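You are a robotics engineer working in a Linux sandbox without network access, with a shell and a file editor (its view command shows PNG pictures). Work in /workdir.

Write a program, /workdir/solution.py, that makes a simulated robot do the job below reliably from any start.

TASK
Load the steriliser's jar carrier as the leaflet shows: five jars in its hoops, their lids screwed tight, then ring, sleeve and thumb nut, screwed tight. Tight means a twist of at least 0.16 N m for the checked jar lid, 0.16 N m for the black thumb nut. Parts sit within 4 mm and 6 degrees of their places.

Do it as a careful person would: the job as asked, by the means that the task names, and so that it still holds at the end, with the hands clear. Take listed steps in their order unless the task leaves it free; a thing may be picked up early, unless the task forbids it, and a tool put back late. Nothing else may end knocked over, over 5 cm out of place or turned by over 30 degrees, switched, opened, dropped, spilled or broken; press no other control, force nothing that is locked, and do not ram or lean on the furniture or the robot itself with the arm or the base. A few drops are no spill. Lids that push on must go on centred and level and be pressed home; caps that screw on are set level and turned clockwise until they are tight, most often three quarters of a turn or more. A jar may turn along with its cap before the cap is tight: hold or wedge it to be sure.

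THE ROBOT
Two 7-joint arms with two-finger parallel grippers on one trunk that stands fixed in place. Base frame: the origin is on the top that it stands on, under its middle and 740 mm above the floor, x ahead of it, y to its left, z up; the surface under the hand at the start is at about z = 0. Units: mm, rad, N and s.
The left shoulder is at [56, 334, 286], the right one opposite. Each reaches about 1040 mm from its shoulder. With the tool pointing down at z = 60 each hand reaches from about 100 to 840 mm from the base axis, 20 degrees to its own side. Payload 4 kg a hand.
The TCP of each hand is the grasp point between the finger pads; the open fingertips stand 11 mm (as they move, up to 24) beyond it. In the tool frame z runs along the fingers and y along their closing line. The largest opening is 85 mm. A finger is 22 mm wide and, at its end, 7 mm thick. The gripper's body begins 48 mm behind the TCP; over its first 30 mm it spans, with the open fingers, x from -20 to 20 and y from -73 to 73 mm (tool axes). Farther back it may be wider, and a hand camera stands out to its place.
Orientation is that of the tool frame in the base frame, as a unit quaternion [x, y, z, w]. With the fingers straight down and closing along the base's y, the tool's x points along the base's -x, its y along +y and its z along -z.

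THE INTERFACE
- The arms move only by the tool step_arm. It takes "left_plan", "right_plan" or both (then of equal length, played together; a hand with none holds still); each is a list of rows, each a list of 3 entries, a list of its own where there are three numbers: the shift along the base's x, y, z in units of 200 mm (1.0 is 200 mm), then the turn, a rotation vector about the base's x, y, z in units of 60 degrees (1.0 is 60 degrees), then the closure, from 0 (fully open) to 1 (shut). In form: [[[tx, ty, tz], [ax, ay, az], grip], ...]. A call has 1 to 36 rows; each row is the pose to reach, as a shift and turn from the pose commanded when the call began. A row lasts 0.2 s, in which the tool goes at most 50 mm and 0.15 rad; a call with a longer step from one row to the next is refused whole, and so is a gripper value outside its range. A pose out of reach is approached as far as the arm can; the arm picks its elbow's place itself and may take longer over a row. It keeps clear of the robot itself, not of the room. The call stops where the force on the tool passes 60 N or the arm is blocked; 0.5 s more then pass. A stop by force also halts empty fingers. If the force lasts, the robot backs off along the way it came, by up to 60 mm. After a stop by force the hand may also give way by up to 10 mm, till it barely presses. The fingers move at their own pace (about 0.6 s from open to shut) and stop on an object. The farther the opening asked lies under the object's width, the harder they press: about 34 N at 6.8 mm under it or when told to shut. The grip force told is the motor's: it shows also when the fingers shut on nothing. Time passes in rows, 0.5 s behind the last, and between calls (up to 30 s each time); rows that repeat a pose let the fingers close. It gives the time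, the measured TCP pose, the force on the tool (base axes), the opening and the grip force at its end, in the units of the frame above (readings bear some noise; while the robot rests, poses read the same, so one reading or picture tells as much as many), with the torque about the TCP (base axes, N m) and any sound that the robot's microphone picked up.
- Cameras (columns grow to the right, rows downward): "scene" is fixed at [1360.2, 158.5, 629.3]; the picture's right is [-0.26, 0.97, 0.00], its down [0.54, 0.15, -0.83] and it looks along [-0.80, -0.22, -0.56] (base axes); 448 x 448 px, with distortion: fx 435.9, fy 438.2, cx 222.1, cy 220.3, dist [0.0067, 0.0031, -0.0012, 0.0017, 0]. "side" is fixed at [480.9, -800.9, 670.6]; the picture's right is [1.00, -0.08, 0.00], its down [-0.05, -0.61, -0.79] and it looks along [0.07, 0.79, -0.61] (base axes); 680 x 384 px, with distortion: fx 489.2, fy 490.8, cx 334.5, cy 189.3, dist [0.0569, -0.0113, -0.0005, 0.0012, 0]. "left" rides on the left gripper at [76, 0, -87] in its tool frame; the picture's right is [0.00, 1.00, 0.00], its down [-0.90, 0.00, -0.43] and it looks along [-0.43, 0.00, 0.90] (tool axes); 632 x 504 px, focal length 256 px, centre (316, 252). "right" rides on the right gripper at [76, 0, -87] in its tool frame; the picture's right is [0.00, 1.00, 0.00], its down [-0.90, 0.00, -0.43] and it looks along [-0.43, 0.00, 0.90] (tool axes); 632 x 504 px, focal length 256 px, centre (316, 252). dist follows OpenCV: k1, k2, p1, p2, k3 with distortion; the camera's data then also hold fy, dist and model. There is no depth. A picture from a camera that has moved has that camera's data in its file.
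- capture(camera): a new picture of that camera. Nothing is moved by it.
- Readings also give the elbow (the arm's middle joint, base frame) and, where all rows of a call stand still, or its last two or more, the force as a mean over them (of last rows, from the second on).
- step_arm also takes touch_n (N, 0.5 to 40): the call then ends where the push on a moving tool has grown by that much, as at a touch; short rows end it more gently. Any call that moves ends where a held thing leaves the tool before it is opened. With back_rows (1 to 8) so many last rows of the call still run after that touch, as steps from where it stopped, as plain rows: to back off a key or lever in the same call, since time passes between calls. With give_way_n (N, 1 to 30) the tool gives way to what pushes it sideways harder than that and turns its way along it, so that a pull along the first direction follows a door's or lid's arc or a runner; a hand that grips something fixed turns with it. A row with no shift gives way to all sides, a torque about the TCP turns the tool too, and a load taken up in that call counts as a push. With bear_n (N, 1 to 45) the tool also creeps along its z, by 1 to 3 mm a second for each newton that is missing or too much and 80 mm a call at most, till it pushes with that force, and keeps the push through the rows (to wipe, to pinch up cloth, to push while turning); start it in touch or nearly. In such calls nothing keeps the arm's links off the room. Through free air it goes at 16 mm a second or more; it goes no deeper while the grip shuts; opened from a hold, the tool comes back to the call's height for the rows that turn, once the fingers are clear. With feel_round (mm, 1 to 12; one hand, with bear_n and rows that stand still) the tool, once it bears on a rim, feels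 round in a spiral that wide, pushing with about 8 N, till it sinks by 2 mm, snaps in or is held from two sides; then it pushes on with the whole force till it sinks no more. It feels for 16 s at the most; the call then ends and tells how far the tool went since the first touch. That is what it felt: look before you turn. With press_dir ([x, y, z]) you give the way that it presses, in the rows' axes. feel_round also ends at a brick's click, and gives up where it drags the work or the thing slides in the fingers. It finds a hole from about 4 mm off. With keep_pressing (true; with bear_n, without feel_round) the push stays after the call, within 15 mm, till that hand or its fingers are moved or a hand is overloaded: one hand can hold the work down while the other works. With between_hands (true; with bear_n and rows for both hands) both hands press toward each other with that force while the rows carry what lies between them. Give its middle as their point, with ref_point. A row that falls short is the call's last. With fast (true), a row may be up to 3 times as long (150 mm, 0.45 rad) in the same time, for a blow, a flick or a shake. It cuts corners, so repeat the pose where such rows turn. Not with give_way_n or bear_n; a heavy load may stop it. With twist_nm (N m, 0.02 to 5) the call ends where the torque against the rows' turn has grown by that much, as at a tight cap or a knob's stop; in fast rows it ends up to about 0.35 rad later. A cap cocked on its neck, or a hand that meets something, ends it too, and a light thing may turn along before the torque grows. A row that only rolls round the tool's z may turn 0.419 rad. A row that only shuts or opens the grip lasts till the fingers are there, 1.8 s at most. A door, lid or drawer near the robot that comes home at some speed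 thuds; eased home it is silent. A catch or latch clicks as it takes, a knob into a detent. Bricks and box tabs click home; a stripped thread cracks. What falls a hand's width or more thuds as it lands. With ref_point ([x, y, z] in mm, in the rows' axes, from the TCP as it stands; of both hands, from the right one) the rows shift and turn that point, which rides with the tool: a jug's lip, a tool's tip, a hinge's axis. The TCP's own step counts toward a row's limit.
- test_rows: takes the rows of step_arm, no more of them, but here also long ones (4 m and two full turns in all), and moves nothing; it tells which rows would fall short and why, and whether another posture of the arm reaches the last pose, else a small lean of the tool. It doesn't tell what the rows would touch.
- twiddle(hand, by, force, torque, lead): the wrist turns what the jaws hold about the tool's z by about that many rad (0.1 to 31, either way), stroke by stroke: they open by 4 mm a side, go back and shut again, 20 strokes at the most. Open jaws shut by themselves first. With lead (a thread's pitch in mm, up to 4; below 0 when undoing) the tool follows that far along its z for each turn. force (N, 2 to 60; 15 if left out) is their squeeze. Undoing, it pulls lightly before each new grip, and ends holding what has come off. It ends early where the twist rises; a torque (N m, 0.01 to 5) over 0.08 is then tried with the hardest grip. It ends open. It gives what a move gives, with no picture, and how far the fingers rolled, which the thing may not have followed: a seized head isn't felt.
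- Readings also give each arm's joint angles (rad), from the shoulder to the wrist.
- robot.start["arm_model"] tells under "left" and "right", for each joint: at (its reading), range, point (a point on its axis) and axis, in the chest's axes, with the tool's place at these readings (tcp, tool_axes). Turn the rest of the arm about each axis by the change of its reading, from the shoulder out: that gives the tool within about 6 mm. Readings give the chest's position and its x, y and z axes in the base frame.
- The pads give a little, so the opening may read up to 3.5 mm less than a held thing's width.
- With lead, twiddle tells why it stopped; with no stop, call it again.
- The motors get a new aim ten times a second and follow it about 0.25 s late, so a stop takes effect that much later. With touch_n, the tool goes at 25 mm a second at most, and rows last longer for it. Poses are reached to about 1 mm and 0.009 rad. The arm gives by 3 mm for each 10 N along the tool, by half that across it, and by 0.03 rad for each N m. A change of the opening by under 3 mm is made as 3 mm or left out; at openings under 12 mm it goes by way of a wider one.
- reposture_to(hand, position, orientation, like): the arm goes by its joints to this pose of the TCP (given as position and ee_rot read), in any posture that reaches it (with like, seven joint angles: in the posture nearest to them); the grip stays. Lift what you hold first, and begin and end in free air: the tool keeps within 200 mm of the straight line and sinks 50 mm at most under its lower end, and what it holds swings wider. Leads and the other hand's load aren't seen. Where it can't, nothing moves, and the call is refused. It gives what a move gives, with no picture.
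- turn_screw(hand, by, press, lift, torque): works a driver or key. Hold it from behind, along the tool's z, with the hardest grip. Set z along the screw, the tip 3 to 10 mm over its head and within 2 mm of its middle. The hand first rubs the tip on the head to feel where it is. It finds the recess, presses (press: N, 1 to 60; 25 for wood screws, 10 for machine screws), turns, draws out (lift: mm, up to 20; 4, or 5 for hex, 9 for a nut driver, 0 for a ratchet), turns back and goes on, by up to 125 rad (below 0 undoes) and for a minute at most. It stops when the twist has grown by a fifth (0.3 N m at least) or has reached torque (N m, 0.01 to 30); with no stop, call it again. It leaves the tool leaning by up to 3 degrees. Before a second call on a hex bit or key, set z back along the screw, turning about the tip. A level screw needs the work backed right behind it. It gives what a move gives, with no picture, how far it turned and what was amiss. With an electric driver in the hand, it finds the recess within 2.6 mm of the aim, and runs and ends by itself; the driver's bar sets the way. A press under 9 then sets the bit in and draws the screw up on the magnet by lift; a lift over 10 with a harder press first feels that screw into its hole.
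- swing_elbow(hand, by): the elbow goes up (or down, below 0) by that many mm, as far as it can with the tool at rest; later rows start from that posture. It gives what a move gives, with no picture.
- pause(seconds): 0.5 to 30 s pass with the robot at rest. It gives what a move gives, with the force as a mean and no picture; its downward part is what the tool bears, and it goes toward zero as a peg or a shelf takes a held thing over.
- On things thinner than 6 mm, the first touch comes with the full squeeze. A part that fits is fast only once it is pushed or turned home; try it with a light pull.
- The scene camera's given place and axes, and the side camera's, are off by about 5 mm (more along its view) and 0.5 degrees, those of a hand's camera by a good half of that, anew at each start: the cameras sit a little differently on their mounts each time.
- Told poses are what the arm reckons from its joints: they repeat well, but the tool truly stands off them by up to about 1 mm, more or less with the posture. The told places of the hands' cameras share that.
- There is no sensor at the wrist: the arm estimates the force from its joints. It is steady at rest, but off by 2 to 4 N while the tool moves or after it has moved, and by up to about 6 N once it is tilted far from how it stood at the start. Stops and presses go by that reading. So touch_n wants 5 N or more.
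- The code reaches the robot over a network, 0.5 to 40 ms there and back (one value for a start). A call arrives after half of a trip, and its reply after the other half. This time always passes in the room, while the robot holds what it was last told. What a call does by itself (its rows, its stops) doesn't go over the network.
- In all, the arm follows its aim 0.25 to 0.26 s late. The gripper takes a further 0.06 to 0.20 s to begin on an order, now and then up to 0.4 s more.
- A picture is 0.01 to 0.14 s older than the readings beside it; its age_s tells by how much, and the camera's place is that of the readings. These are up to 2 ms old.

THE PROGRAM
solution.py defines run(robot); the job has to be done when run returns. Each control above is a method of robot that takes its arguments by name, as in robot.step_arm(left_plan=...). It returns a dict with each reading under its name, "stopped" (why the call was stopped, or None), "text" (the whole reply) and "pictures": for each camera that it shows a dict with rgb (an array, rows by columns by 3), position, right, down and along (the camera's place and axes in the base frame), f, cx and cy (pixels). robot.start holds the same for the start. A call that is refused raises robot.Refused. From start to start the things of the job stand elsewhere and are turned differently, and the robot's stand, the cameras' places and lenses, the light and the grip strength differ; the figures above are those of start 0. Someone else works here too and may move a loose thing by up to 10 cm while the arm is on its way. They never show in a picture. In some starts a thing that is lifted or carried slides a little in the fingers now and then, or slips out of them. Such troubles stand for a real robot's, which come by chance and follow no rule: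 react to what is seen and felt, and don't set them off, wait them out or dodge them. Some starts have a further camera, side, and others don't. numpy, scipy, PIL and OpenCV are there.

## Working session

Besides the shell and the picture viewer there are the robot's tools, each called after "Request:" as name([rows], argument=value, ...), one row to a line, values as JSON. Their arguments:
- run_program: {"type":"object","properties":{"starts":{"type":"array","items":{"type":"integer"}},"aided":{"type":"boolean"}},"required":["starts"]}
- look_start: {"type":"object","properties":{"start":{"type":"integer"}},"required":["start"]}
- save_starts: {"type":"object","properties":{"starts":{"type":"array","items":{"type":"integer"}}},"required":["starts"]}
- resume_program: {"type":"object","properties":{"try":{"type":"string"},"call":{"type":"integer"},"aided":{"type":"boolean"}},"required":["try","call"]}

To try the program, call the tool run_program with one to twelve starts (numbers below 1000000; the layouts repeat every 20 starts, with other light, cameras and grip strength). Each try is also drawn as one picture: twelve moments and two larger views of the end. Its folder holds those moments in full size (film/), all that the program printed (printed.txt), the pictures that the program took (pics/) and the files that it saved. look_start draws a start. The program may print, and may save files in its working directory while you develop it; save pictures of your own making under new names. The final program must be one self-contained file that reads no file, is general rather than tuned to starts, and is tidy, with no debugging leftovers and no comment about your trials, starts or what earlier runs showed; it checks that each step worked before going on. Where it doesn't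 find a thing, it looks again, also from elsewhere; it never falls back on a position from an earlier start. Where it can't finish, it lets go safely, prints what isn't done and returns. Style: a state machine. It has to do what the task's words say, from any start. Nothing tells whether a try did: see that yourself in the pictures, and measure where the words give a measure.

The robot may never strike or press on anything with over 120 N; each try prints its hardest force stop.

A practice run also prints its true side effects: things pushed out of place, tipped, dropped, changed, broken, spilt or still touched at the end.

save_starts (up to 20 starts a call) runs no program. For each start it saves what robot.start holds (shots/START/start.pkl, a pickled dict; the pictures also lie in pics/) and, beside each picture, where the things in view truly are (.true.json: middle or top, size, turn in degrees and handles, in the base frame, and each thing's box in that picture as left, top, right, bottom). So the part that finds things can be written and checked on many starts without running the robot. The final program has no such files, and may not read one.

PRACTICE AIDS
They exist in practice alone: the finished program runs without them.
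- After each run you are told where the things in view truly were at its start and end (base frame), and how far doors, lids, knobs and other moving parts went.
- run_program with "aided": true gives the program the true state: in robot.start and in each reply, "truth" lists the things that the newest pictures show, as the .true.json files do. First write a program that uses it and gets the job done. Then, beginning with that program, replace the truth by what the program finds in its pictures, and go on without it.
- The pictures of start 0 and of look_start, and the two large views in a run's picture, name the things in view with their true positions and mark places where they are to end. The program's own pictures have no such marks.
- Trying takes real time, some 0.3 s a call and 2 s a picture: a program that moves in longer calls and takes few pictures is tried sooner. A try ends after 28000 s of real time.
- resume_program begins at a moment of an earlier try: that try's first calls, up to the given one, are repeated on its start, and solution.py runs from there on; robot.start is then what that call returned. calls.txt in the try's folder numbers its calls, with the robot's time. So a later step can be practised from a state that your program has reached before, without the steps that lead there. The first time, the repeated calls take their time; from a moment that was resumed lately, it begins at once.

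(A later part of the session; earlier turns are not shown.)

```bash
cd /workdir; ls; ls src dev; wc -l src/* dev/*.py solution.py; cat src/a_geom.py
```

```text
dev
pics
runs
shots
solution.py
src
start0
v
dev:
common.py
k0.py
log.py
mont.py
off.py
sl.sh
t1.py
truth.py
x10.py
x11.py
x12.py
x13.py
x2.py
x3.py
x4.py
x5.py
x6.py
x7.py
x8.py
x9.py
xa.py
xlib.py

src:
a_geom.py
b_world.py
   160 src/a_geom.py
   484 src/b_world.py
    26 dev/common.py
    24 dev/k0.py
    19 dev/log.py
    15 dev/mont.py
     7 dev/off.py
     8 dev/t1.py
     9 dev/truth.py
    30 dev/x10.py
    21 dev/x11.py
    11 dev/x12.py
    44 dev/x13.py
    52 dev/x2.py
    30 dev/x3.py
    42 dev/x4.py
    15 dev/x5.py
    16 dev/x6.py
    42 dev/x7.py
    38 dev/x8.py
    41 dev/x9.py
    44 dev/xa.py
    32 dev/xlib.py
   751 solution.py
  1961 total
import math

import cv2
import numpy as np
from scipy import ndimage, sparse
from scipy.optimize import least_squares
from scipy.sparse.csgraph import dijkstra
from scipy.spatial.transform import Rotation

# ---------------------------------------------------------------- geometry

UP = np.array([0.0, 0.0, 1.0])
FINGERS_DOWN = np.diag([-1.0, 1.0, -1.0])
LENS = np.array([76.0, 0.0, -87.0])


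def vec(*values):
    return np.array(values, float)


def unit(v):
    return np.asarray(v, float) / max(np.linalg.norm(v), 1e-12)


def norm(v):
    return float(np.linalg.norm(v))


def rot(rotvec):
    return Rotation.from_rotvec(rotvec).as_matrix()


def rotvec(matrix):
    return Rotation.from_matrix(matrix).as_rotvec()


def heading(angle):
    return vec(math.cos(angle), math.sin(angle), 0)


def bearing(v):
    return math.atan2(v[1], v[0])


def wrap(angle):
    return (angle + np.pi) % (2 * np.pi) - np.pi


def at_height(p, z):
    return vec(p[0], p[1], z)


def gap(a, b):
    """Distance between two places as seen from above."""
    return math.hypot(a[0] - b[0], a[1] - b[1])


def angle_between(a, b):
    return math.acos(float(np.clip(unit(a) @ unit(b), -1, 1)))


def swing(a, b):
    """The smallest rotation that takes direction a to direction b."""
    axis = np.cross(a, b)
    if norm(axis) < 1e-9:
        return np.eye(3) if np.dot(a, b) > 0 else rot(np.pi * across(a)[0])
    return rot(unit(axis) * angle_between(a, b))


def across(axis):
    """Two unit vectors at right angles to an axis and to each other."""
    u = unit(np.cross(axis, UP if abs(unit(axis)[2]) < 0.9 else vec(0, -1, 0)))
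    return u, np.cross(unit(axis), u)


def tool(yaw, pitch=0.0):
    """Fingers down with the camera looking along yaw; pitch lifts the fingertips that way."""
    return rot(yaw * UP) @ rot(vec(0, -pitch, 0)) @ FINGERS_DOWN


def skew(v):
    return np.array([[0, -v[2], v[1]], [v[2], 0, -v[0]], [-v[1], v[0], 0]], float)


class Chain:
    """Kinematics of one seven-joint arm, for many postures at once."""

    def __init__(self, model, chest):
        self.low, self.high = np.array(model["range"]).T
        self.axes = np.array([unit(a) for a in model["axis"]])
        self.points = np.array(model["point"]) + chest
        self.tcp = np.array(model["tcp"]) + chest
        self.frame = Rotation.from_matrix(np.array(model["tool_axes"]).T).as_matrix()
        p, R, points, axes = self.forward(-np.array(model["at"]))
        self.tcp, self.frame, self.points, self.axes = p[0], R[0], points[0], axes[0]
        self.shoulder = at_height(self.points[0], self.points[1][2])
        self.upper, self.fore = np.diff(self.points[[1, 3, 5], 2])
        self.hand = self.tcp[2] - self.points[5][2]
        self.signs = np.sign(self.axes.sum(1))

    def forward(self, q):
        """Tool place and axes, and a point and direction on each joint's axis."""
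        q = np.atleast_2d(q)
        R, t = np.tile(np.eye(3), (len(q), 1, 1)), np.zeros((len(q), 3))
        points, axes = np.empty((len(q), 7, 3)), np.empty((len(q), 7, 3))
        sin, cos = np.sin(q)[:, :, None, None], np.cos(q)[:, :, None, None]
        for i in range(7):
            points[:, i], axes[:, i] = R @ self.points[i] + t, R @ self.axes[i]
            K = skew(self.axes[i])
            R = R @ (np.eye(3) + sin[:, i] * K + (1 - cos[:, i]) * (K @ K))
            t = points[:, i] - R @ self.points[i]
        return R @ self.tcp + t, R @ self.frame, points, axes

    def refine(self, q, p, R, rounds=8):
        """The postures nearest to q that reach the pose, and which of them truly do."""
        q = np.atleast_2d(q).copy()
        for i in range(rounds + 1):
            tcp, frame, points, axes = self.forward(q)
            turn = Rotation.from_matrix(R @ frame.transpose(0, 2, 1)).as_rotvec()
            miss = np.hstack([(p - tcp) / 300, turn])
            good = np.abs(miss).max(1) < 2e-4
            if good.all() or i == rounds:
                break
            J = np.concatenate([np.cross(axes, tcp[:, None] - points) / 300, axes], axis=2)
            step = (J @ np.linalg.solve(J.transpose(0, 2, 1) @ J + 1e-5 * np.eye(6), miss[..., None]))[..., 0]
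            q += step * np.minimum(1, 0.5 / np.maximum(np.abs(step).max(1, keepdims=True), 1e-9))
        return q, good

    def slack(self, q):
        """How far the nearest joint is from its end."""
        return np.minimum(q - self.low, self.high - q).min(-1)

    def postures(self, p, R, swivels=np.radians(np.arange(-90, 91, 15))):
        """Postures that reach the pose, with the elbow swung to several places."""
        reach = p - self.hand * R[:, 2] - self.shoulder
        d = norm(reach)
        if not 235 < d < self.upper + self.fore - 4:
            return np.empty((0, 7))
        line = reach / d
        high = unit(UP - line[2] * line)
        along = (d * d + self.upper ** 2 - self.fore ** 2) / (2 * d)
        out = math.sqrt(self.upper ** 2 - along ** 2)
        upper = (along * line + out * (np.cos(swivels)[:, None] * high
                                       + np.sin(swivels)[:, None] * np.cross(line, high))) / self.upper
        fore = (reach - self.upper * upper) / self.fore
        hinge = np.cross(upper, fore)
        hinge /= np.linalg.norm(hinge, axis=1, keepdims=True)
        first = euler_zyz(np.stack([np.cross(hinge, upper), hinge, upper], axis=2))
        last = euler_zyz(np.stack([np.cross(hinge, fore), hinge, fore], axis=1) @ R @ self.frame.T)
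        bend = np.arccos(np.clip((upper * fore).sum(1), -1, 1))
        q = np.column_stack([first, bend, last])
        leaning_back = q * vec(1, -1, 1, 1, 1, 1, 1) + vec(np.pi, 0, np.pi, 0, 0, 0, 0)
        q = np.where((np.abs(q[:, 2]) > 2.4)[:, None], leaning_back, q)
        q, good = self.refine(wrap(q * self.signs), p, R)
        return q[good & (self.slack(q) > 0.04)]


def euler_zyz(R):
    return np.column_stack([np.arctan2(R[:, 1, 2], R[:, 0, 2]), np.arccos(np.clip(R[:, 2, 2], -1, 1)),
                            np.arctan2(R[:, 2, 1], -R[:, 2, 0])])
```

```bash
cd /workdir; cat src/b_world.py
```

```text
# ---------------------------------------------------------------- the things and the room they take

SIZES = {"jar": (27.0, 66.0), "lid": (26.0, 10.5), "ring": (73.2, 22.0), "sleeve": (10.0, 40.0), "nut": (16.0, 17.0)}
COUNTS = {"jar": 5, "lid": 5, "ring": 1, "sleeve": 1, "nut": 1}
HUB_RADIUS, RING_THICKNESS = 11.0, 3.0
BOARD_TOP, BOARD_HALF = 12.0, vec(345, 170)
PLATE_TOP, PLATE_RADIUS = 20.0, 103.0
HOOP_TOP, HOOP_CIRCLE = 48.0, 66.0
POST_TOP, POST_RADIUS = 171.0, 4.0
LEAFLET_SIZE = vec(420, 193, 265)
FIFTH = 2 * np.pi / 5


class Trouble(Exception):
    """A step did not work out."""


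class Thing:
    """A round part: its middle, its axis (foot to top) and its turn about the vertical."""

    def __init__(self, kind, centre, axis=UP, spin=0.0):
        self.kind, self.centre, self.axis, self.spin = kind, np.array(centre, float), unit(axis), spin
        self.radius, self.height = SIZES[kind]
        self.fitted = False

    def __repr__(self):
        return "%s at (%.1f, %.1f, %.1f), tilted %.0f deg" % (self.kind, *self.centre, math.degrees(self.tilt))

    @property
    def tilt(self):
        return angle_between(self.axis, UP)

    @property
    def top(self):
        return self.centre + self.axis * self.height / 2

    @property
    def foot(self):
        return self.centre - self.axis * self.height / 2

    @property
    def grip_width(self):
        return 2 * (HUB_RADIUS if self.kind == "ring" else self.radius)

    def moved(self, R, shift):
        spin = bearing(R @ swing(UP, self.axis) @ heading(self.spin))
        return Thing(self.kind, R @ self.centre + shift, R @ self.axis, spin)

    def adopt(self, other):
        self.centre, self.axis, self.spin = other.centre, other.axis, other.spin

    def cylinders(self):
        if self.kind != "ring":
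            return [(self.centre, self.axis, self.radius, self.height / 2)]
        return [(self.centre, self.axis, HUB_RADIUS, self.height / 2),
                (self.foot + self.axis * RING_THICKNESS / 2, self.axis, self.radius, RING_THICKNESS / 2)]

    def shell(self):
        """Points on the outside, for clearance checks."""
        rims = [circle(c + a * h * end, a, r, 12 if r < 40 else 30)
                for c, a, r, h in self.cylinders() for end in ((-1, 0, 1) if h > 10 else (-1, 1))]
        return np.vstack(rims + [self.foot[None]])


def circle(centre, axis, radius, count):
    u, v = across(axis)
    t = np.arange(count)[:, None] * 2 * np.pi / count
    return centre + radius * (np.cos(t) * u + np.sin(t) * v)


class Flat:
    """The place and turn of something that stands level: carrier, board or leaflet."""

    def __init__(self, x, y, yaw):
        self.centre, self.yaw = vec(x, y, 0), float(yaw)

    def __repr__(self):
        return "(%.1f, %.1f), turned %.1f deg" % (*self.centre[:2], math.degrees(self.yaw))

    def to_base(self, local):
        return np.asarray(local) @ rot(self.yaw * UP).T + self.centre

    def to_local(self, points):
        return (np.asarray(points) - self.centre) @ rot(self.yaw * UP)


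def box_distance(local, half):
    d = np.abs(local) - half
    return np.linalg.norm(np.maximum(d, 0), axis=-1) + np.minimum(d.max(-1), 0)


class World:
    """What is known of the table."""

    def __init__(self):
        self.things = []
        self.carrier = self.board = self.leaflet = None
        self.pegs = []

    def of(self, kind, fitted=None):
        return [t for t in self.things if t.kind == kind and fitted in (None, t.fitted)]

    def hoop(self, index):
        return self.carrier.centre + HOOP_CIRCLE * heading(self.carrier.yaw + index * FIFTH)

    def within_board(self, p):
        """How far a place lies inside the board's edge; below zero outside."""
        return -float(box_distance(self.board.to_local(p)[:2], BOARD_HALF))

    def floor(self, p):
        return BOARD_TOP if self.within_board(p) > 0 else 0.0

    def distance(self, points, skip=()):
        """Distance of points from the nearest thing; skip may name things, "floor" and "carrier"."""
        shapes = [(vec(-90, 0, 330), unit(vec(-0.3, 0, 1)), 75, 400), (vec(0, 0, 45), UP, 75, 45)]
        shapes += [c for t in self.things if t not in skip for c in t.cylinders()]
        shapes += [(at_height(peg, 19), UP, 5, 7) for peg in self.pegs]
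        if self.carrier is not None and "carrier" not in skip:
            shapes += [(at_height(self.carrier.centre, HOOP_TOP / 2), UP, PLATE_RADIUS, HOOP_TOP / 2),
                       (at_height(self.carrier.centre, POST_TOP / 2), UP, POST_RADIUS, POST_TOP / 2)]
        centres, axes, radii, halves = (np.array(column) for column in zip(*shapes))
        flat = points.reshape(-1, 3)
        along = flat @ axes.T - (centres * axes).sum(1)
        square = (flat ** 2).sum(1)[:, None] - 2 * flat @ centres.T + (centres ** 2).sum(1)
        side, end = np.sqrt(np.maximum(square - along ** 2, 0)) - radii, np.abs(along) - halves
        d = np.where((side > 0) & (end > 0), np.sqrt(side ** 2 + end ** 2), np.maximum(side, end)).min(1)
        if "floor" not in skip:
            d = np.minimum(d, flat[:, 2])
            if self.board is not None:
                d = np.minimum(d, box_distance(self.board.to_local(flat), vec(*BOARD_HALF, BOARD_TOP)))
        return np.minimum(d, self.leaflet_distance(flat)).reshape(points.shape[:-1])

    def relief(self, places, reach, skip=()):
        """Height of the highest thing within reach of each place."""
        places = np.pad(places[..., :2], [(0, 0)] * (places.ndim - 1) + [(0, 1)])
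        discs = [(vec(60, 330, 0), 65, 400), (vec(60, -330, 0), 65, 400), (vec(0, 0, 0), 90, 400),
                 (self.carrier.centre, PLATE_RADIUS, HOOP_TOP), (self.carrier.centre, POST_RADIUS, POST_TOP)]
        discs += [(peg, 5, 26) for peg in self.pegs]
        for centre, axis, radius, half in [c for t in self.things if t not in skip for c in t.cylinders()]:
            lean = math.hypot(*axis[:2])
            discs.append((centre, math.hypot(radius, half * lean), centre[2] + half * abs(axis[2]) + radius * lean))
        height = np.where(box_distance(self.board.to_local(places)[..., :2], BOARD_HALF) < reach, BOARD_TOP, 0.0)
        for centre, radius, top in discs:
            near = np.linalg.norm(places[..., :2] - centre[:2], axis=-1) < radius + reach
            height = np.where(near, np.maximum(height, top), height)
        near = box_distance(self.leaflet.to_local(places)[..., :2], LEAFLET_SIZE[:2] / 2) < reach + 25
        return np.where(near, LEAFLET_SIZE[2], height)

    def low_way(self, start, goal, reach, skip, cell=10.0):
        """A way, as seen from above, that keeps over low ground and over the board."""
        low = np.minimum(start, goal)[:2] - 260
        count = ((np.maximum(start, goal)[:2] + 260 - low) / cell).astype(int)
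        places = low + cell * np.stack(np.indices(count), axis=-1)
        inside = -box_distance(self.board.to_local(np.pad(places, ((0, 0), (0, 0), (0, 1))))[..., :2], BOARD_HALF)
        toll = 1 + np.clip(1 - inside / 50, 0, 3) + np.maximum(self.relief(places, reach + 7, skip) - 14, 0) / 6
        index = np.arange(toll.size).reshape(toll.shape)[2:-2, 2:-2].ravel()
        hops = [(0, 1), (1, 0), (1, 1), (1, -1), (1, 2), (1, -2), (2, 1), (2, -1)]
        ends = np.concatenate([index + i * count[1] + j for i, j in hops])
        lengths = np.repeat([math.hypot(*hop) for hop in hops], len(index))
        index = np.tile(index, len(hops))
        graph = sparse.csr_matrix((lengths * (toll.flat[index] + toll.flat[ends]), (index, ends)), (toll.size,) * 2)
        first, last = (np.ravel_multi_index(np.round((p[:2] - low) / cell).astype(int), count) for p in (start, goal))
        before = dijkstra(graph, False, first, return_predecessors=True)[1]
        nodes = [last]
        while nodes[-1] != first:
            nodes.append(before[nodes[-1]])
        way = np.vstack([start[:2], places.reshape(-1, 2)[nodes[-2:0:-1]], goal[:2]])
        way[1:-1] = ndimage.uniform_filter1d(way, 3, axis=0)[1:-1]
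        return way

    def leaflet_distance(self, points):
        """The leaflet leans back towards its +y; until it is found it may be anywhere."""
        _, depth, height = LEAFLET_SIZE
        if self.leaflet is None:
            return points[:, 2] - height + 10
        local = self.leaflet.to_local(points) - UP * height / 2
        face = local @ unit(vec(0, -height, depth))
        return np.maximum(box_distance(local, LEAFLET_SIZE / 2), face) - 6


# ---------------------------------------------------------------- the arms

FULL_OPENING = 85.0


def fingertip(opening):
    """How far the fingertips stand beyond the TCP."""
    return float(np.interp(opening, [0, 20, 32, 52, 60, 72, 85], [24, 24, 23.3, 20.5, 18.7, 15.4, 11]))


def hand_spheres(opening):
    """Spheres (x, y, z, radius) in the tool frame that cover the gripper."""
    y, tip, shut = opening / 2, fingertip(opening), 1 - opening / FULL_OPENING
    half = [(x, y + out, tip - back, 0) for x in (-11, 0, 11)
            for out, back in ((0, 0), (7, 0), (0, 12), (12, 10), (0, 25), (13, 24), (0, 38), (14, 38))]
    outer = np.linspace(vec(y + 24, tip - 54), vec(62 - 7 * shut ** 2, -88 + 23 * shut), 4)
    inner = np.linspace(vec(y + 8, tip - 48), vec(13, -82), 4)
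    half += [(x, a, b, 10) for x in (-8, 8) for a, b in np.vstack([outer, inner])]
    half += [(0, 10, -66, 18), (0, 28, -82, 20), (-42, 4, -92, 15), (-42, 4, -110, 15), (58, 24, -153, 25)]
    half += [(27 * math.cos(a), 27 * math.sin(a), -108, 13) for a in np.radians([22, 67, 112, 157])]
    middle = [(82, 0, -99, 20), (52, 0, -114, 11), (58, 0, -153, 25)]
    middle += [(0, 0, z, 41) for z in (-135, -170, -205, -240, -275)]
    return np.vstack([half, np.array(half) * vec(1, -1, 1, 1), middle])


def link_spheres(points):
    """Centres and radii of spheres that cover the links, from the foot to the wrist."""
    shoulder, elbow, wrist = points[:, 1], points[:, 3], points[:, 5]
    foot = points[:, 0] * vec(1, 1, 0)
    centres = [foot + UP * z for z in (25, 70, 115, 160, 205)] + [shoulder]
    centres += [shoulder + (elbow - shoulder) * k / 7 for k in range(1, 8)]
    centres += [elbow + (wrist - elbow) * k / 6 for k in range(1, 7)]
    radii = vec(58, 58, 56, 56, 62, 80, 70, 60, 54, 54, 58, 66, 76, 64, 54, 48, 48, 52, 60)
    return np.stack(centres, axis=1), radii


def between(start, end, count):
    """Evenly spaced poses after start, up to end."""
    turn = rotvec(end[1] @ start[1].T)
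    return [(start[0] + (end[0] - start[0]) * k / count, rot(turn * k / count) @ start[1])
            for k in range(1, count + 1)]


def steps_between(start, end, shift, turn):
    return int(max(norm(end[0] - start[0]) / shift, norm(rotvec(end[1] @ start[1].T)) / turn)) + 1


class Rig:
    """The robot with its newest reading."""

    def __init__(self, robot, world):
        self.robot, self.world, self.reading = robot, world, robot.start
        self.hands = [Hand(self, "left"), Hand(self, "right")]

    def call(self, name, **arguments):
        try:
            reply = getattr(self.robot, name)(**arguments)
        except self.robot.Refused as refusal:
            raise Trouble("%s was refused: %s" % (name, refusal))
        self.reading = {**self.reading, **reply}
        return reply


class Hand:
    """One arm: where it can go without touching anything, and moving it there."""

    def __init__(self, rig, side):
        self.rig, self.world, self.side = rig, rig.world, side
        self.chain = Chain(rig.reading["arm_model"][side], np.array(rig.reading["chest position"]))
        self.aim, self.asked = self.pose, self.opening
        self.load = self.held = None
        self.random = np.random.default_rng(0)

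    def read(self, name):
        return np.array(self.rig.reading["%s_%s" % (self.side, name)], float)

    @property
    def pose(self):
        return self.read("position"), Rotation.from_quat(self.read("ee_rot")).as_matrix()

    @property
    def joints(self):
        return self.read("joint angles")

    @property
    def opening(self):
        return float(self.read("gripper_width"))

    @property
    def other(self):
        return next(hand for hand in self.rig.hands if hand is not self)

    def spheres(self, q, opening=None):
        p, R, points, _ = self.chain.forward(q)
        hand = hand_spheres(self.opening if opening is None else opening)
        links, radii = link_spheres(points)
        return p[:, None] + hand[:, :3] @ R.transpose(0, 2, 1), hand[:, 3], links, radii

    def hand_room(self, pose, opening, skip=()):
        hand = hand_spheres(opening)
        return float((self.world.distance(pose[0] + hand[:, :3] @ pose[1].T, skip) - hand[:, 3]).min())

    def link_room(self, q, other=True):
        """Room between the arm's links and the things, and between the arm and the robot itself."""
        hand, hand_radii, links, radii = self.spheres(q)
        room = (self.world.distance(links[:, 6:]) - radii[6:]).min(1)
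        big = hand_radii >= 15
        moving, moving_radii = np.hstack([links[:, 6:], hand[:, big]]), np.r_[radii[6:], hand_radii[big]]
        own = np.linalg.norm(moving[:, 11:, None] - links[:, None, :8], axis=-1) - moving_radii[11:, None] - radii[:8]
        theirs, their_radii, their_links, their_link_radii = self.other.spheres(self.other.joints)
        fixed = np.vstack([their_links[0], theirs[0, big]]) if other else their_links[0, :6]
        fixed_radii = np.r_[their_link_radii, their_radii[big]][:len(fixed)]
        apart = np.linalg.norm(moving[:, :, None] - fixed, axis=-1) - moving_radii[:, None] - fixed_radii
        return np.minimum(room, np.minimum(own.min((1, 2)) + 10, apart.min((1, 2)) - (25 if other else -10)))

    def travel_room(self, q):
        """Room of the whole arm with its load."""
        p, R, _, _ = self.chain.forward(q)
        hand = hand_spheres(self.opening)
        if self.load is not None:
            hand = np.vstack([hand, np.pad(self.held.shell(), ((0, 0), (0, 1)))])
        points = p[:, None] + hand[:, :3] @ R.transpose(0, 2, 1)
        room = (self.world.distance(points, [self.load]) - hand[:, 3]).min(1)
        return np.minimum(room, self.link_room(q))

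    def follow(self, q, poses, other=False):
        """Of postures at the first pose, those that get along straight lines through the others."""
        start = q = q[self.link_room(q, other) > 6] if len(q) else q
        slack = self.chain.slack(q)
        for a, b in zip(poses, poses[1:]):
            for p, R in between(a, b, steps_between(a, b, 60, 0.5)):
                if not len(q):
                    break
                q, good = self.chain.refine(q, p, R)
                good &= (self.chain.slack(q) > 0.1) & (q[:, 3] > 0.3) & (self.link_room(q, other) > 6)
                start, q, slack = start[good], q[good], np.minimum(slack, self.chain.slack(q))[good]
        return start, slack

    def posture_for(self, poses, origin=None):
        """The best posture from which to go through these poses, and its cost; None where there is none."""
        q, slack = self.follow(self.chain.postures(*poses[0]), poses)
        if not len(q):
            return None, math.inf
        origin = self.joints if origin is None else origin
        change = np.abs(q - origin)
        cost = (change.max(1) + 0.15 * change.sum(1) + 0.8 * np.abs(q[:, 2]) + 6 * np.maximum(0.3 - slack, 0)
                + 3 * np.maximum(0.7 - q[:, 3], 0) + np.maximum(50 - self.link_room(q, False), 0) / 25)
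        return q[cost.argmin()], float(cost.min())

    def trace(self, poses, **stops):
        """Passes through poses, one in each row; tells whether a stop that was asked for ended that."""
        grip = float(np.clip(1 - self.asked / FULL_OPENING, 0, 1))
        for first in range(0, len(poses), 36):
            part, (p, R) = poses[first:first + 36], self.aim
            rows = [[((q - p) / 200).tolist(), (rotvec(S @ R.T) / (np.pi / 3)).tolist(), grip] for q, S in part]
            stopped = self.rig.call("step_arm", **{self.side + "_plan": rows}, **stops)["stopped"]
            missed = norm(self.pose[0] - part[-1][0]) > 3 or norm(rotvec(self.pose[1] @ part[-1][1].T)) > 0.04
            self.aim = self.pose if stopped or "bear_n" in stops or (missed and not stops) else part[-1]
            if not stops and (stopped or missed):
                raise Trouble("the %s hand did not get where it was sent (%s)" % (self.side, stopped))
            if stopped:
                return True
        return False

    def line(self, p=None, R=None, opening=None, pace=45.0, turn=0.14, dwell=0, **stops):
        goal = (self.aim[0] if p is None else np.array(p, float), self.aim[1] if R is None else R)
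        self.asked = self.asked if opening is None else float(np.clip(opening, 0, FULL_OPENING))
        return self.trace(between(self.aim, goal, steps_between(self.aim, goal, pace, turn)) + [goal] * dwell, **stops)

    def set_opening(self, opening):
        self.line(opening=opening, dwell=1)

    def trim(self, p, R, within=0.35):
        """Repeats small moves until the measured pose is the wanted one."""
        self.line(p, R)
        for _ in range(4):
            at, axes = self.pose
            if gap(at, p) < within and norm(rotvec(R @ axes.T)) < 0.008:
                break
            self.line(self.aim[0] + 0.8 * (p - at), rot(0.8 * rotvec(R @ axes.T)) @ self.aim[1])
        self.aim = (np.array(p, float), R)

    def free_between(self, a, b, room):
        """Whether the way keeps the wanted room, or near its two ends at least the room that there is."""
        count = int(np.abs(b - a).max() / 0.12 + np.abs(b - a)[:4].max() / 0.03) + 2
        q = np.linspace(a, b, count)
        moved = np.linalg.norm(self.chain.forward(q)[0][:, None] - room[0], axis=-1)
        needed = np.minimum(room[2], (room[1] + 0.15 * moved).min(1))
        return all((self.travel_room(q[i::4]) >= needed[i::4]).all() for i in range(min(4, count)))

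    def raised(self, q, lift):
        """A posture like q with the hand higher, or as much of that as the arm allows."""
        p, R, _, _ = self.chain.forward(q)
        up, good = self.chain.refine(q, p[0] + UP * lift, R[0], 14)
        if good[0] and self.chain.slack(up)[0] > 0.08 and up[0, 3] > 0.25:
            return up[0]
        return q - vec(0, np.sign(q[1]) * lift / max(gap(p[0], self.chain.shoulder), 300), 0, 0, 0, 0, 0)

    def route(self, goal, margin):
        """Postures to pass on a free way to the goal posture."""
        start = self.joints
        ends = np.array([start, goal])
        room = (self.chain.forward(ends)[0], self.travel_room(ends) - 1, margin)
        if room[1][1] < 0:
            return None

        def shortened(way):
            if not all(self.free_between(a, b, room) for a, b in zip(way, way[1:]) if a is not b):
                return None
            kept = [way[0]]
            for here, after in zip(way[1:], way[2:]):
                if not self.free_between(kept[-1], after, room):
                    kept.append(here)
            return kept[1:] + [goal]

        if self.free_between(start, goal, room):
            return [goal]
        heights = room[0][:, 2]
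        for level in sorted(set(heights.max() + vec(0, 45, 100)) | {240, 300, 370, 440}):
            tops = [self.raised(q, level - z) if level > z + 10 else q for q, z in zip((start, goal), heights)]
            way = shortened([start, *tops, goal])
            if way:
                return way
        for _ in range(80):
            tops = [self.raised(q, self.random.uniform(20, 300)) for q in (start, goal)]
            middle = (tops[0] + tops[1]) / 2 + self.random.normal(size=7) * vec(0.4, 0.3, 0.4, 0.3, 0.3, 0.3, 0.6)
            if self.chain.slack(middle) > 0.1 and middle[3] > 0.3 and self.travel_room(middle)[0] > margin:
                way = shortened([start, tops[0], middle, tops[1], goal])
                if way:
                    return way
        return None

    def travel(self, goal):
        """Goes to a posture through free air, in pieces short enough to be followed as planned."""
        way = self.route(goal, 25) or self.route(goal, 14) or self.route(goal, 6)
        if way is None:
            raise Trouble("the %s arm has no free way" % self.side)
        for q in way:
            start = self.joints
            if np.abs(q - start).max() < 0.01:
                continue
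            for piece in np.linspace(start, q, self.pieces(start, q) + 1)[1:]:
                p, R, _, _ = self.chain.forward(piece)
                stopped = self.rig.call("reposture_to", hand=self.side, position=p[0].tolist(), like=piece.tolist(),
                                        orientation=Rotation.from_matrix(R[0]).as_quat().tolist())["stopped"]
                self.aim = (p[0], R[0])
                if stopped or norm(self.pose[0] - p[0]) > 4:
                    self.aim = self.pose
                    raise Trouble("the %s arm was held up on its way (%s)" % (self.side, stopped))

    def pieces(self, a, b):
        for count in range(1, 6):
            path = self.chain.forward(np.linspace(a, b, 8 * count + 1))[0]
            parts = [path[8 * i:8 * i + 9] for i in range(count)]
            if all(np.linalg.norm(part - np.linspace(part[0], part[-1], 9), axis=1).max() < 130
                   and part[:, 2].min() > min(part[0, 2], part[-1, 2]) - 30 for part in parts):
                return count
        return 6

    def go(self, poses):
        """Goes to the first of these poses in a posture from which the others can be reached."""
        q, _ = self.posture_for(poses)
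        if q is None:
            raise Trouble("the %s hand cannot reach there" % self.side)
        self.travel(q)

    def low_paths(self, start, goal, held, load):
        """Poses that carry a thing just above what lies between, turning it one way round and then the other."""
        shell = held.shell()
        middles = [p + R @ held.centre for p, R in (start, goal)]
        reach = max(np.linalg.norm((shell - held.centre) @ R[:2].T, axis=1).max() for _, R in (start, goal))
        reach = max(reach, held.grip_width / 2 + 14) + 6
        way = self.world.low_way(*middles, reach, [load])
        along = np.r_[0, np.linalg.norm(np.diff(way, axis=0), axis=1).cumsum()]
        lean = swing(start[1] @ held.axis, goal[1] @ held.axis)
        twist = float(rotvec(goal[1] @ (lean @ start[1]).T) @ (goal[1] @ held.axis))
        for spin in (twist, twist - math.copysign(2 * np.pi, twist)):
            count = int(max(along[-1] / 12, (abs(spin) + norm(rotvec(lean))) / 0.05)) + 2
            share = np.linspace(0, 1, count)
            turns = [rot(rotvec(lean) * k) @ rot(start[1] @ held.axis * spin * k) @ start[1]
                     for k in np.clip(share * 1.15, 0, 1)]
            places = np.column_stack([np.interp(share * along[-1], along, w) for w in (*way.T, 0 * along)])
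            ground = self.world.relief(places, reach, [load])
            places -= [R @ held.centre for R in turns]
            places[:, 2] = ground + 7 - [(shell @ R[2]).min() for R in turns]
            for i, R in enumerate(turns):
                while self.hand_room((places[i], R), held.grip_width, [load]) < 4:
                    places[i, 2] += 8
            apart = np.abs(share[:, None] - share) * max(along[-1], 40)
            places[:, 2] = (places[:, 2] - 2 * np.maximum(apart - 10, 0)).max(1)
            yield thinned([start, *zip(places, turns), goal])


def thinned(poses, shift=28.0, turn=0.14):
    """Evenly paced poses along the same path, which start and end slowly."""
    dense = [p for a, b in zip(poses, poses[1:]) for p in between(a, b, steps_between(a, b, shift / 7, turn / 7))]
    kept = [poses[0]]
    for i, (pose, after) in enumerate(zip(dense, dense[1:])):
        ease = min(1, 0.35 + min(i, len(dense) - i) / 20)
        if steps_between(kept[-1], after, shift * ease, turn) > 1:
            kept.append(pose)
    return kept[1:] + [poses[-1]]
```

```bash
cd /workdir; cat dev/log.py dev/xa.py dev/x13.py dev/common.py dev/truth.py dev/off.py dev/sl.sh
```

```text
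import time as _time, os as _os
np.set_printoptions(precision=2,suppress=True,linewidth=250)
_T0=_time.time()
def LOG(*a):
    with open('log.txt','a') as f: print('%5.0f'%(_time.time()-_T0),*a,file=f)
_call=Rig.call
def _logged(self,name,**kw):
    try: r=_call(self,name,**kw)
    except Trouble as e:
        LOG('   REFUSED',name,e); raise
    h=kw.get('hand') or ('left' if 'left_plan' in kw else 'right' if 'right_plan' in kw else None)
    if h:
        R=Rotation.from_quat(r[h+'_ee_rot']).as_matrix()
        ex=[l[:170] for l in r['text'].split('\n') if not l.startswith(('left_','right_','time','chest')) and 'allow' not in l]
        LOG('   #%d'%self.robot._n,name[:4],h[0],'t%.0f'%r['time'],r[h+'_position'],'yaw %.0f tilt %.1f'%(np.degrees(bearing(-R[:,0])),np.degrees(angle_between(R[:,2],-UP))),'Fz',r[h+'_wrist_force'][2],'Tz',r[h+'_torque'][2],'w',r[h+'_gripper_width'],r[h+'_gripper_force'],{k:v for k,v in kw.items() if k not in ('hand','position','like','orientation','left_plan','right_plan')} or '',*ex)
    else: LOG('   #%d'%self.robot._n,name,kw)
    return r
Rig.call=_logged
KN={'small rillettes jar':'jar','checked jar lid':'lid','clamping ring':'ring','wooden sleeve':'sleeve','black thumb nut':'nut'}
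def truth_world(T):
    w=World()
    for t in T:
        if t['name'] in KN: w.things.append(Thing(KN[t['name']],t['centre'],spin=np.radians(t['yaw'])))
        f=Flat(*t['centre'][:2],np.radians(t['yaw']))
        if t['name']=='leaflet': w.leaflet=f
        if t['name']=='jar board': w.board=f
        if t['name']=='jar carrier': f.yaw+=np.pi/2; w.carrier=f
    return w
class X:
    def __init__(s,robot,T=None):
        s.w=truth_world(T or robot.start['truth']); s.rig=Rig(robot,s.w); s.L,s.R=s.rig.hands
    def T(s,H,names,p,log=True):
        r=s.rig.call('capture',camera=H.side); out=[]
        for n in names:
            c=[t for t in r['truth'] if n in t['name']]
            out.append(min(c,key=lambda t:gap(t['centre'],p)) if c else None)
        if log: LOG('TRUTH',[(t['name'][-7:],t['centre'],t['yaw'],t['tilt'],t['foot_top_z']) for t in out if t])
        return out
    def park(s,H):
        sg=1 if H.side=='left' else -1
        H.go([(vec(300,sg*520,400),tool(-sg*0.6))])
    def best(s,H,P,zs,yaws,w,skip,extra=(0,),go=True):
        c=[]
        for y in yaws:
            room=min(H.hand_room((at_height(P,z),tool(y+e)),w,skip) for e in extra for z in zs)
            if room<1: continue
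            poses=[(at_height(P,zs[0]),tool(y+extra[0]))]+[(at_height(P,zs[-1]),tool(y+e)) for e in extra]
            q,cost=H.posture_for(poses)
            c.append((cost+max(0,12-room)*0.5,y,room,poses))
        c.sort(key=lambda a:a[0]); LOG('best',c[0][:3])
        if go: H.go(c[0][3]); return c[0][1]
        for _,y,room,poses in c:
            for path in H.low_paths(H.aim,poses[0],H.held,H.load):
                if len(H.follow(H.joints[None],[H.aim]+path[::2]+poses)[0]):
                    LOG('path',len(path),np.array([p for p,R in path[::3]]).round().tolist()); H.trace(path); return y
        LOG('NO LOW PATH'); H.go(c[0][3]); return c[0][1]
    def pick(s,H,t,depth,w0):
        z=t.top[2]-depth+fingertip(t.grip_width)
        yaw=s.best(H,t.centre,(z+80,z),np.radians(np.arange(0,360,20)),w0,[t,'floor']); H.set_opening(w0)
        a=s.T(H,[[k for k in KN if KN[k]==t.kind][0]],t.centre)[0]; t.centre=vec(*a['centre'])
        H.line(at_height(t.centre,z+30),tool(yaw)); H.line(at_height(t.centre,z)); H.set_opening(t.grip_width-8)
        H.load=t; H.held=t.moved(H.pose[1].T,-H.pose[1].T@H.pose[0]); H.line(at_height(t.centre,z+7)); return z
import json
SURVEY={'right':[((430,-330),180,8),((590,-260),40,10),((470,-90),100,0)],'left':[((430,260),170,8),((620,260),-40,12),((560,90),-90,0)]}
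def run(robot):
    x=X(robot); w=x.w; full=truth_world(robot.start['truth']); rec=[]
    rng=np.random.default_rng(int(abs(robot.start['left_position'][0])*10))
    def cap(cam,tag):
        r=x.rig.call('capture',camera=cam); rec.append(dict(n=robot._n,cam=cam,tag=tag,truth=r['truth']))
        json.dump(rec,open('rec.json','w')); return r['truth']
    w.leaflet=None
    for H in (x.L,x.R): H.line(at_height(H.pose[0],max(H.pose[0][2],320)))
    x.park(x.L)
    for H in (x.R,x.L):
        for (a,b),yaw,pitch in SURVEY[H.side]:
            try: H.go([(vec(a,b,320),tool(np.radians(yaw),np.radians(pitch)))]); cap(H.side,'survey')
            except Trouble as e: LOG('TROUBLE',e,a,b)
        x.park(H)
    T=cap('scene','survey')
    if 'side' in robot.start['pictures']: cap('side','survey')
    for r in rec:
        for t in r['truth']:
            if t['name'] in KN and not any(gap(t['centre'],o.centre)<15 for o in w.things): w.things.append(Thing(KN[t['name']],t['centre']))
    w.leaflet=full.leaflet
    for t in w.things:
        if t.kind=='jar' and t.centre[2]<30: t.centre[2]=33
    for H in (x.R,x.L):
        C=w.carrier.centre; out=bearing(C-H.chain.shoulder)
        for dy,back in ((60,20),(180,-10),(-60,50)):
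            yaw=out+np.radians(dy)
            try: H.go([(at_height(C-back*heading(yaw),215),tool(yaw))]); cap(H.side,'calib')
            except Trouble as e: LOG('TROUBLE',e,'calib',dy)
        mine=[t for t in w.things if (t.centre[1]>0)==(H.side=='left')]
        for t in sorted(mine,key=lambda t:bearing(t.centre-C)):
            z=t.top[2]+12; done=False; out=bearing(t.centre-H.chain.shoulder); cur=bearing(-H.pose[1][:,0])
            for pitch in (0,15,30,40,50,-25,-40):
                for yaw in cur+np.radians([0,30,-30,60,-60,100,-100,180])+rng.uniform(-.3,.3):
                    R=rot(np.cross(UP,heading(out))*-np.radians(pitch))@tool(yaw); P=at_height(t.centre,z)
                    poses=[(P-100*R[:,2]+45*R[:,1],R),(P-45*R[:,2],R)]
                    if min(H.hand_room(p,85) for p in poses)<12 or H.posture_for(poses)[0] is None: continue
                    try:
                        H.go(poses); cap(H.side,['far',t.kind,t.centre.tolist()]); H.line(*poses[1]); cap(H.side,['near',t.kind,t.centre.tolist()]); done=True; break
                    except Trouble as e: LOG('TROUBLE',e,t)
                if done: break
            if not done: LOG('UNSEEN',t)
        x.park(H)
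import sys,json,glob,pickle,os,time
sys.path.insert(0,'/workdir/dev')
from mont import mont
import cv2, numpy as np
np.set_printoptions(precision=2,suppress=True,linewidth=170)
def loadpic(path):
    path=path.replace('.png','')
    d=json.load(open(path+'.json')); d['rgb']=cv2.imread(path+'.png')[:,:,::-1].copy()
    for k in ('position','right','down','along'): d[k]=np.array(d[k])
    return d
def proj(d,P):
    X=(np.asarray(P,float)-d['position'])@np.array([d['right'],d['down'],d['along']]).T
    return X[...,:2]/X[...,2:]*d['f']+[d['cx'],d['cy']]
def rectify(d,o,u,v,hu,hv,res):
    a=np.arange(-hu,hu+1e-6,res);b=np.arange(-hv,hv+1e-6,res)
    P=np.array(o,float)+a[None,:,None]*np.array(u)+b[:,None,None]*np.array(v)
    m=proj(d,P).astype(np.float32)
    return cv2.remap(d['rgb'][:,:,::-1].copy(),m[...,0],m[...,1],cv2.INTER_CUBIC)
def grid(im,hu,hv,res,step=10):
    im=im.copy();o=im.copy()
    for a in np.arange(-(hu//step)*step,hu+1,step):
        x=int(round((a+hu)/res));cv2.line(im,(x,0),(x,im.shape[0]),(0,255,0) if a%(5*step) else (0,255,255),1)
    for a in np.arange(-(hv//step)*step,hv+1,step):
        x=int(round((a+hv)/res));cv2.line(im,(0,x),(im.shape[1],x),(0,255,0) if a%(5*step) else (0,255,255),1)
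    return cv2.addWeighted(im,0.3,o,0.7,0)
gam=lambda a,g=0.6:(255*(a/255.)**g).astype(np.uint8)
import json,glob,numpy as np
KN={'small rillettes jar':'jar','checked jar lid':'lid','clamping ring':'ring','wooden sleeve':'sleeve','black thumb nut':'nut','jar carrier':'carrier','leaflet':'leaflet','jar board':'board'}
def truth(s):
    out=[]
    for f in sorted(glob.glob('/workdir/shots/%d/pics/*.true.json'%s)):
        for t in json.load(open(f))['things']:
            k=KN.get(t['name'],t['name'])
            if not any(o['k']==k and o['centre']==t['centre'] for o in out): t['k']=k; out.append(t)
    return out
import pickle,sys,time,types,os
sys.path.insert(0,'/workdir/dev'); from truth import truth
os.chdir('/workdir/v')
def setq(H,q,w=None):
    p,R,_,_=H.chain.forward(q); r=dict(H.rig.reading); r[H.side+'_position']=p[0]; r[H.side+'_ee_rot']=Rotation.from_matrix(R[0]).as_quat(); r[H.side+'_joint angles']=np.array(q)
    if w is not None: r[H.side+'_gripper_width']=w
    H.rig.reading=r; H.aim=H.pose
#!/bin/bash
d=runs/$(ls /workdir/runs | tail -1); [ -n "$2" ] && d=runs/$2
grep -v "capture" /workdir/$d/log.txt | grep -E "$1" | sed "s/'bear_n'/b/; s/'twist_nm'/tw/; s/'touch_n'/tn/; s/step //; s/\.0,/,/g; s/\.0\]/]/g; s/the force on the tool changed by.*/touch/; s/  */ /g; s/stopped in row/STOP/; s/(.* hand)//"
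```

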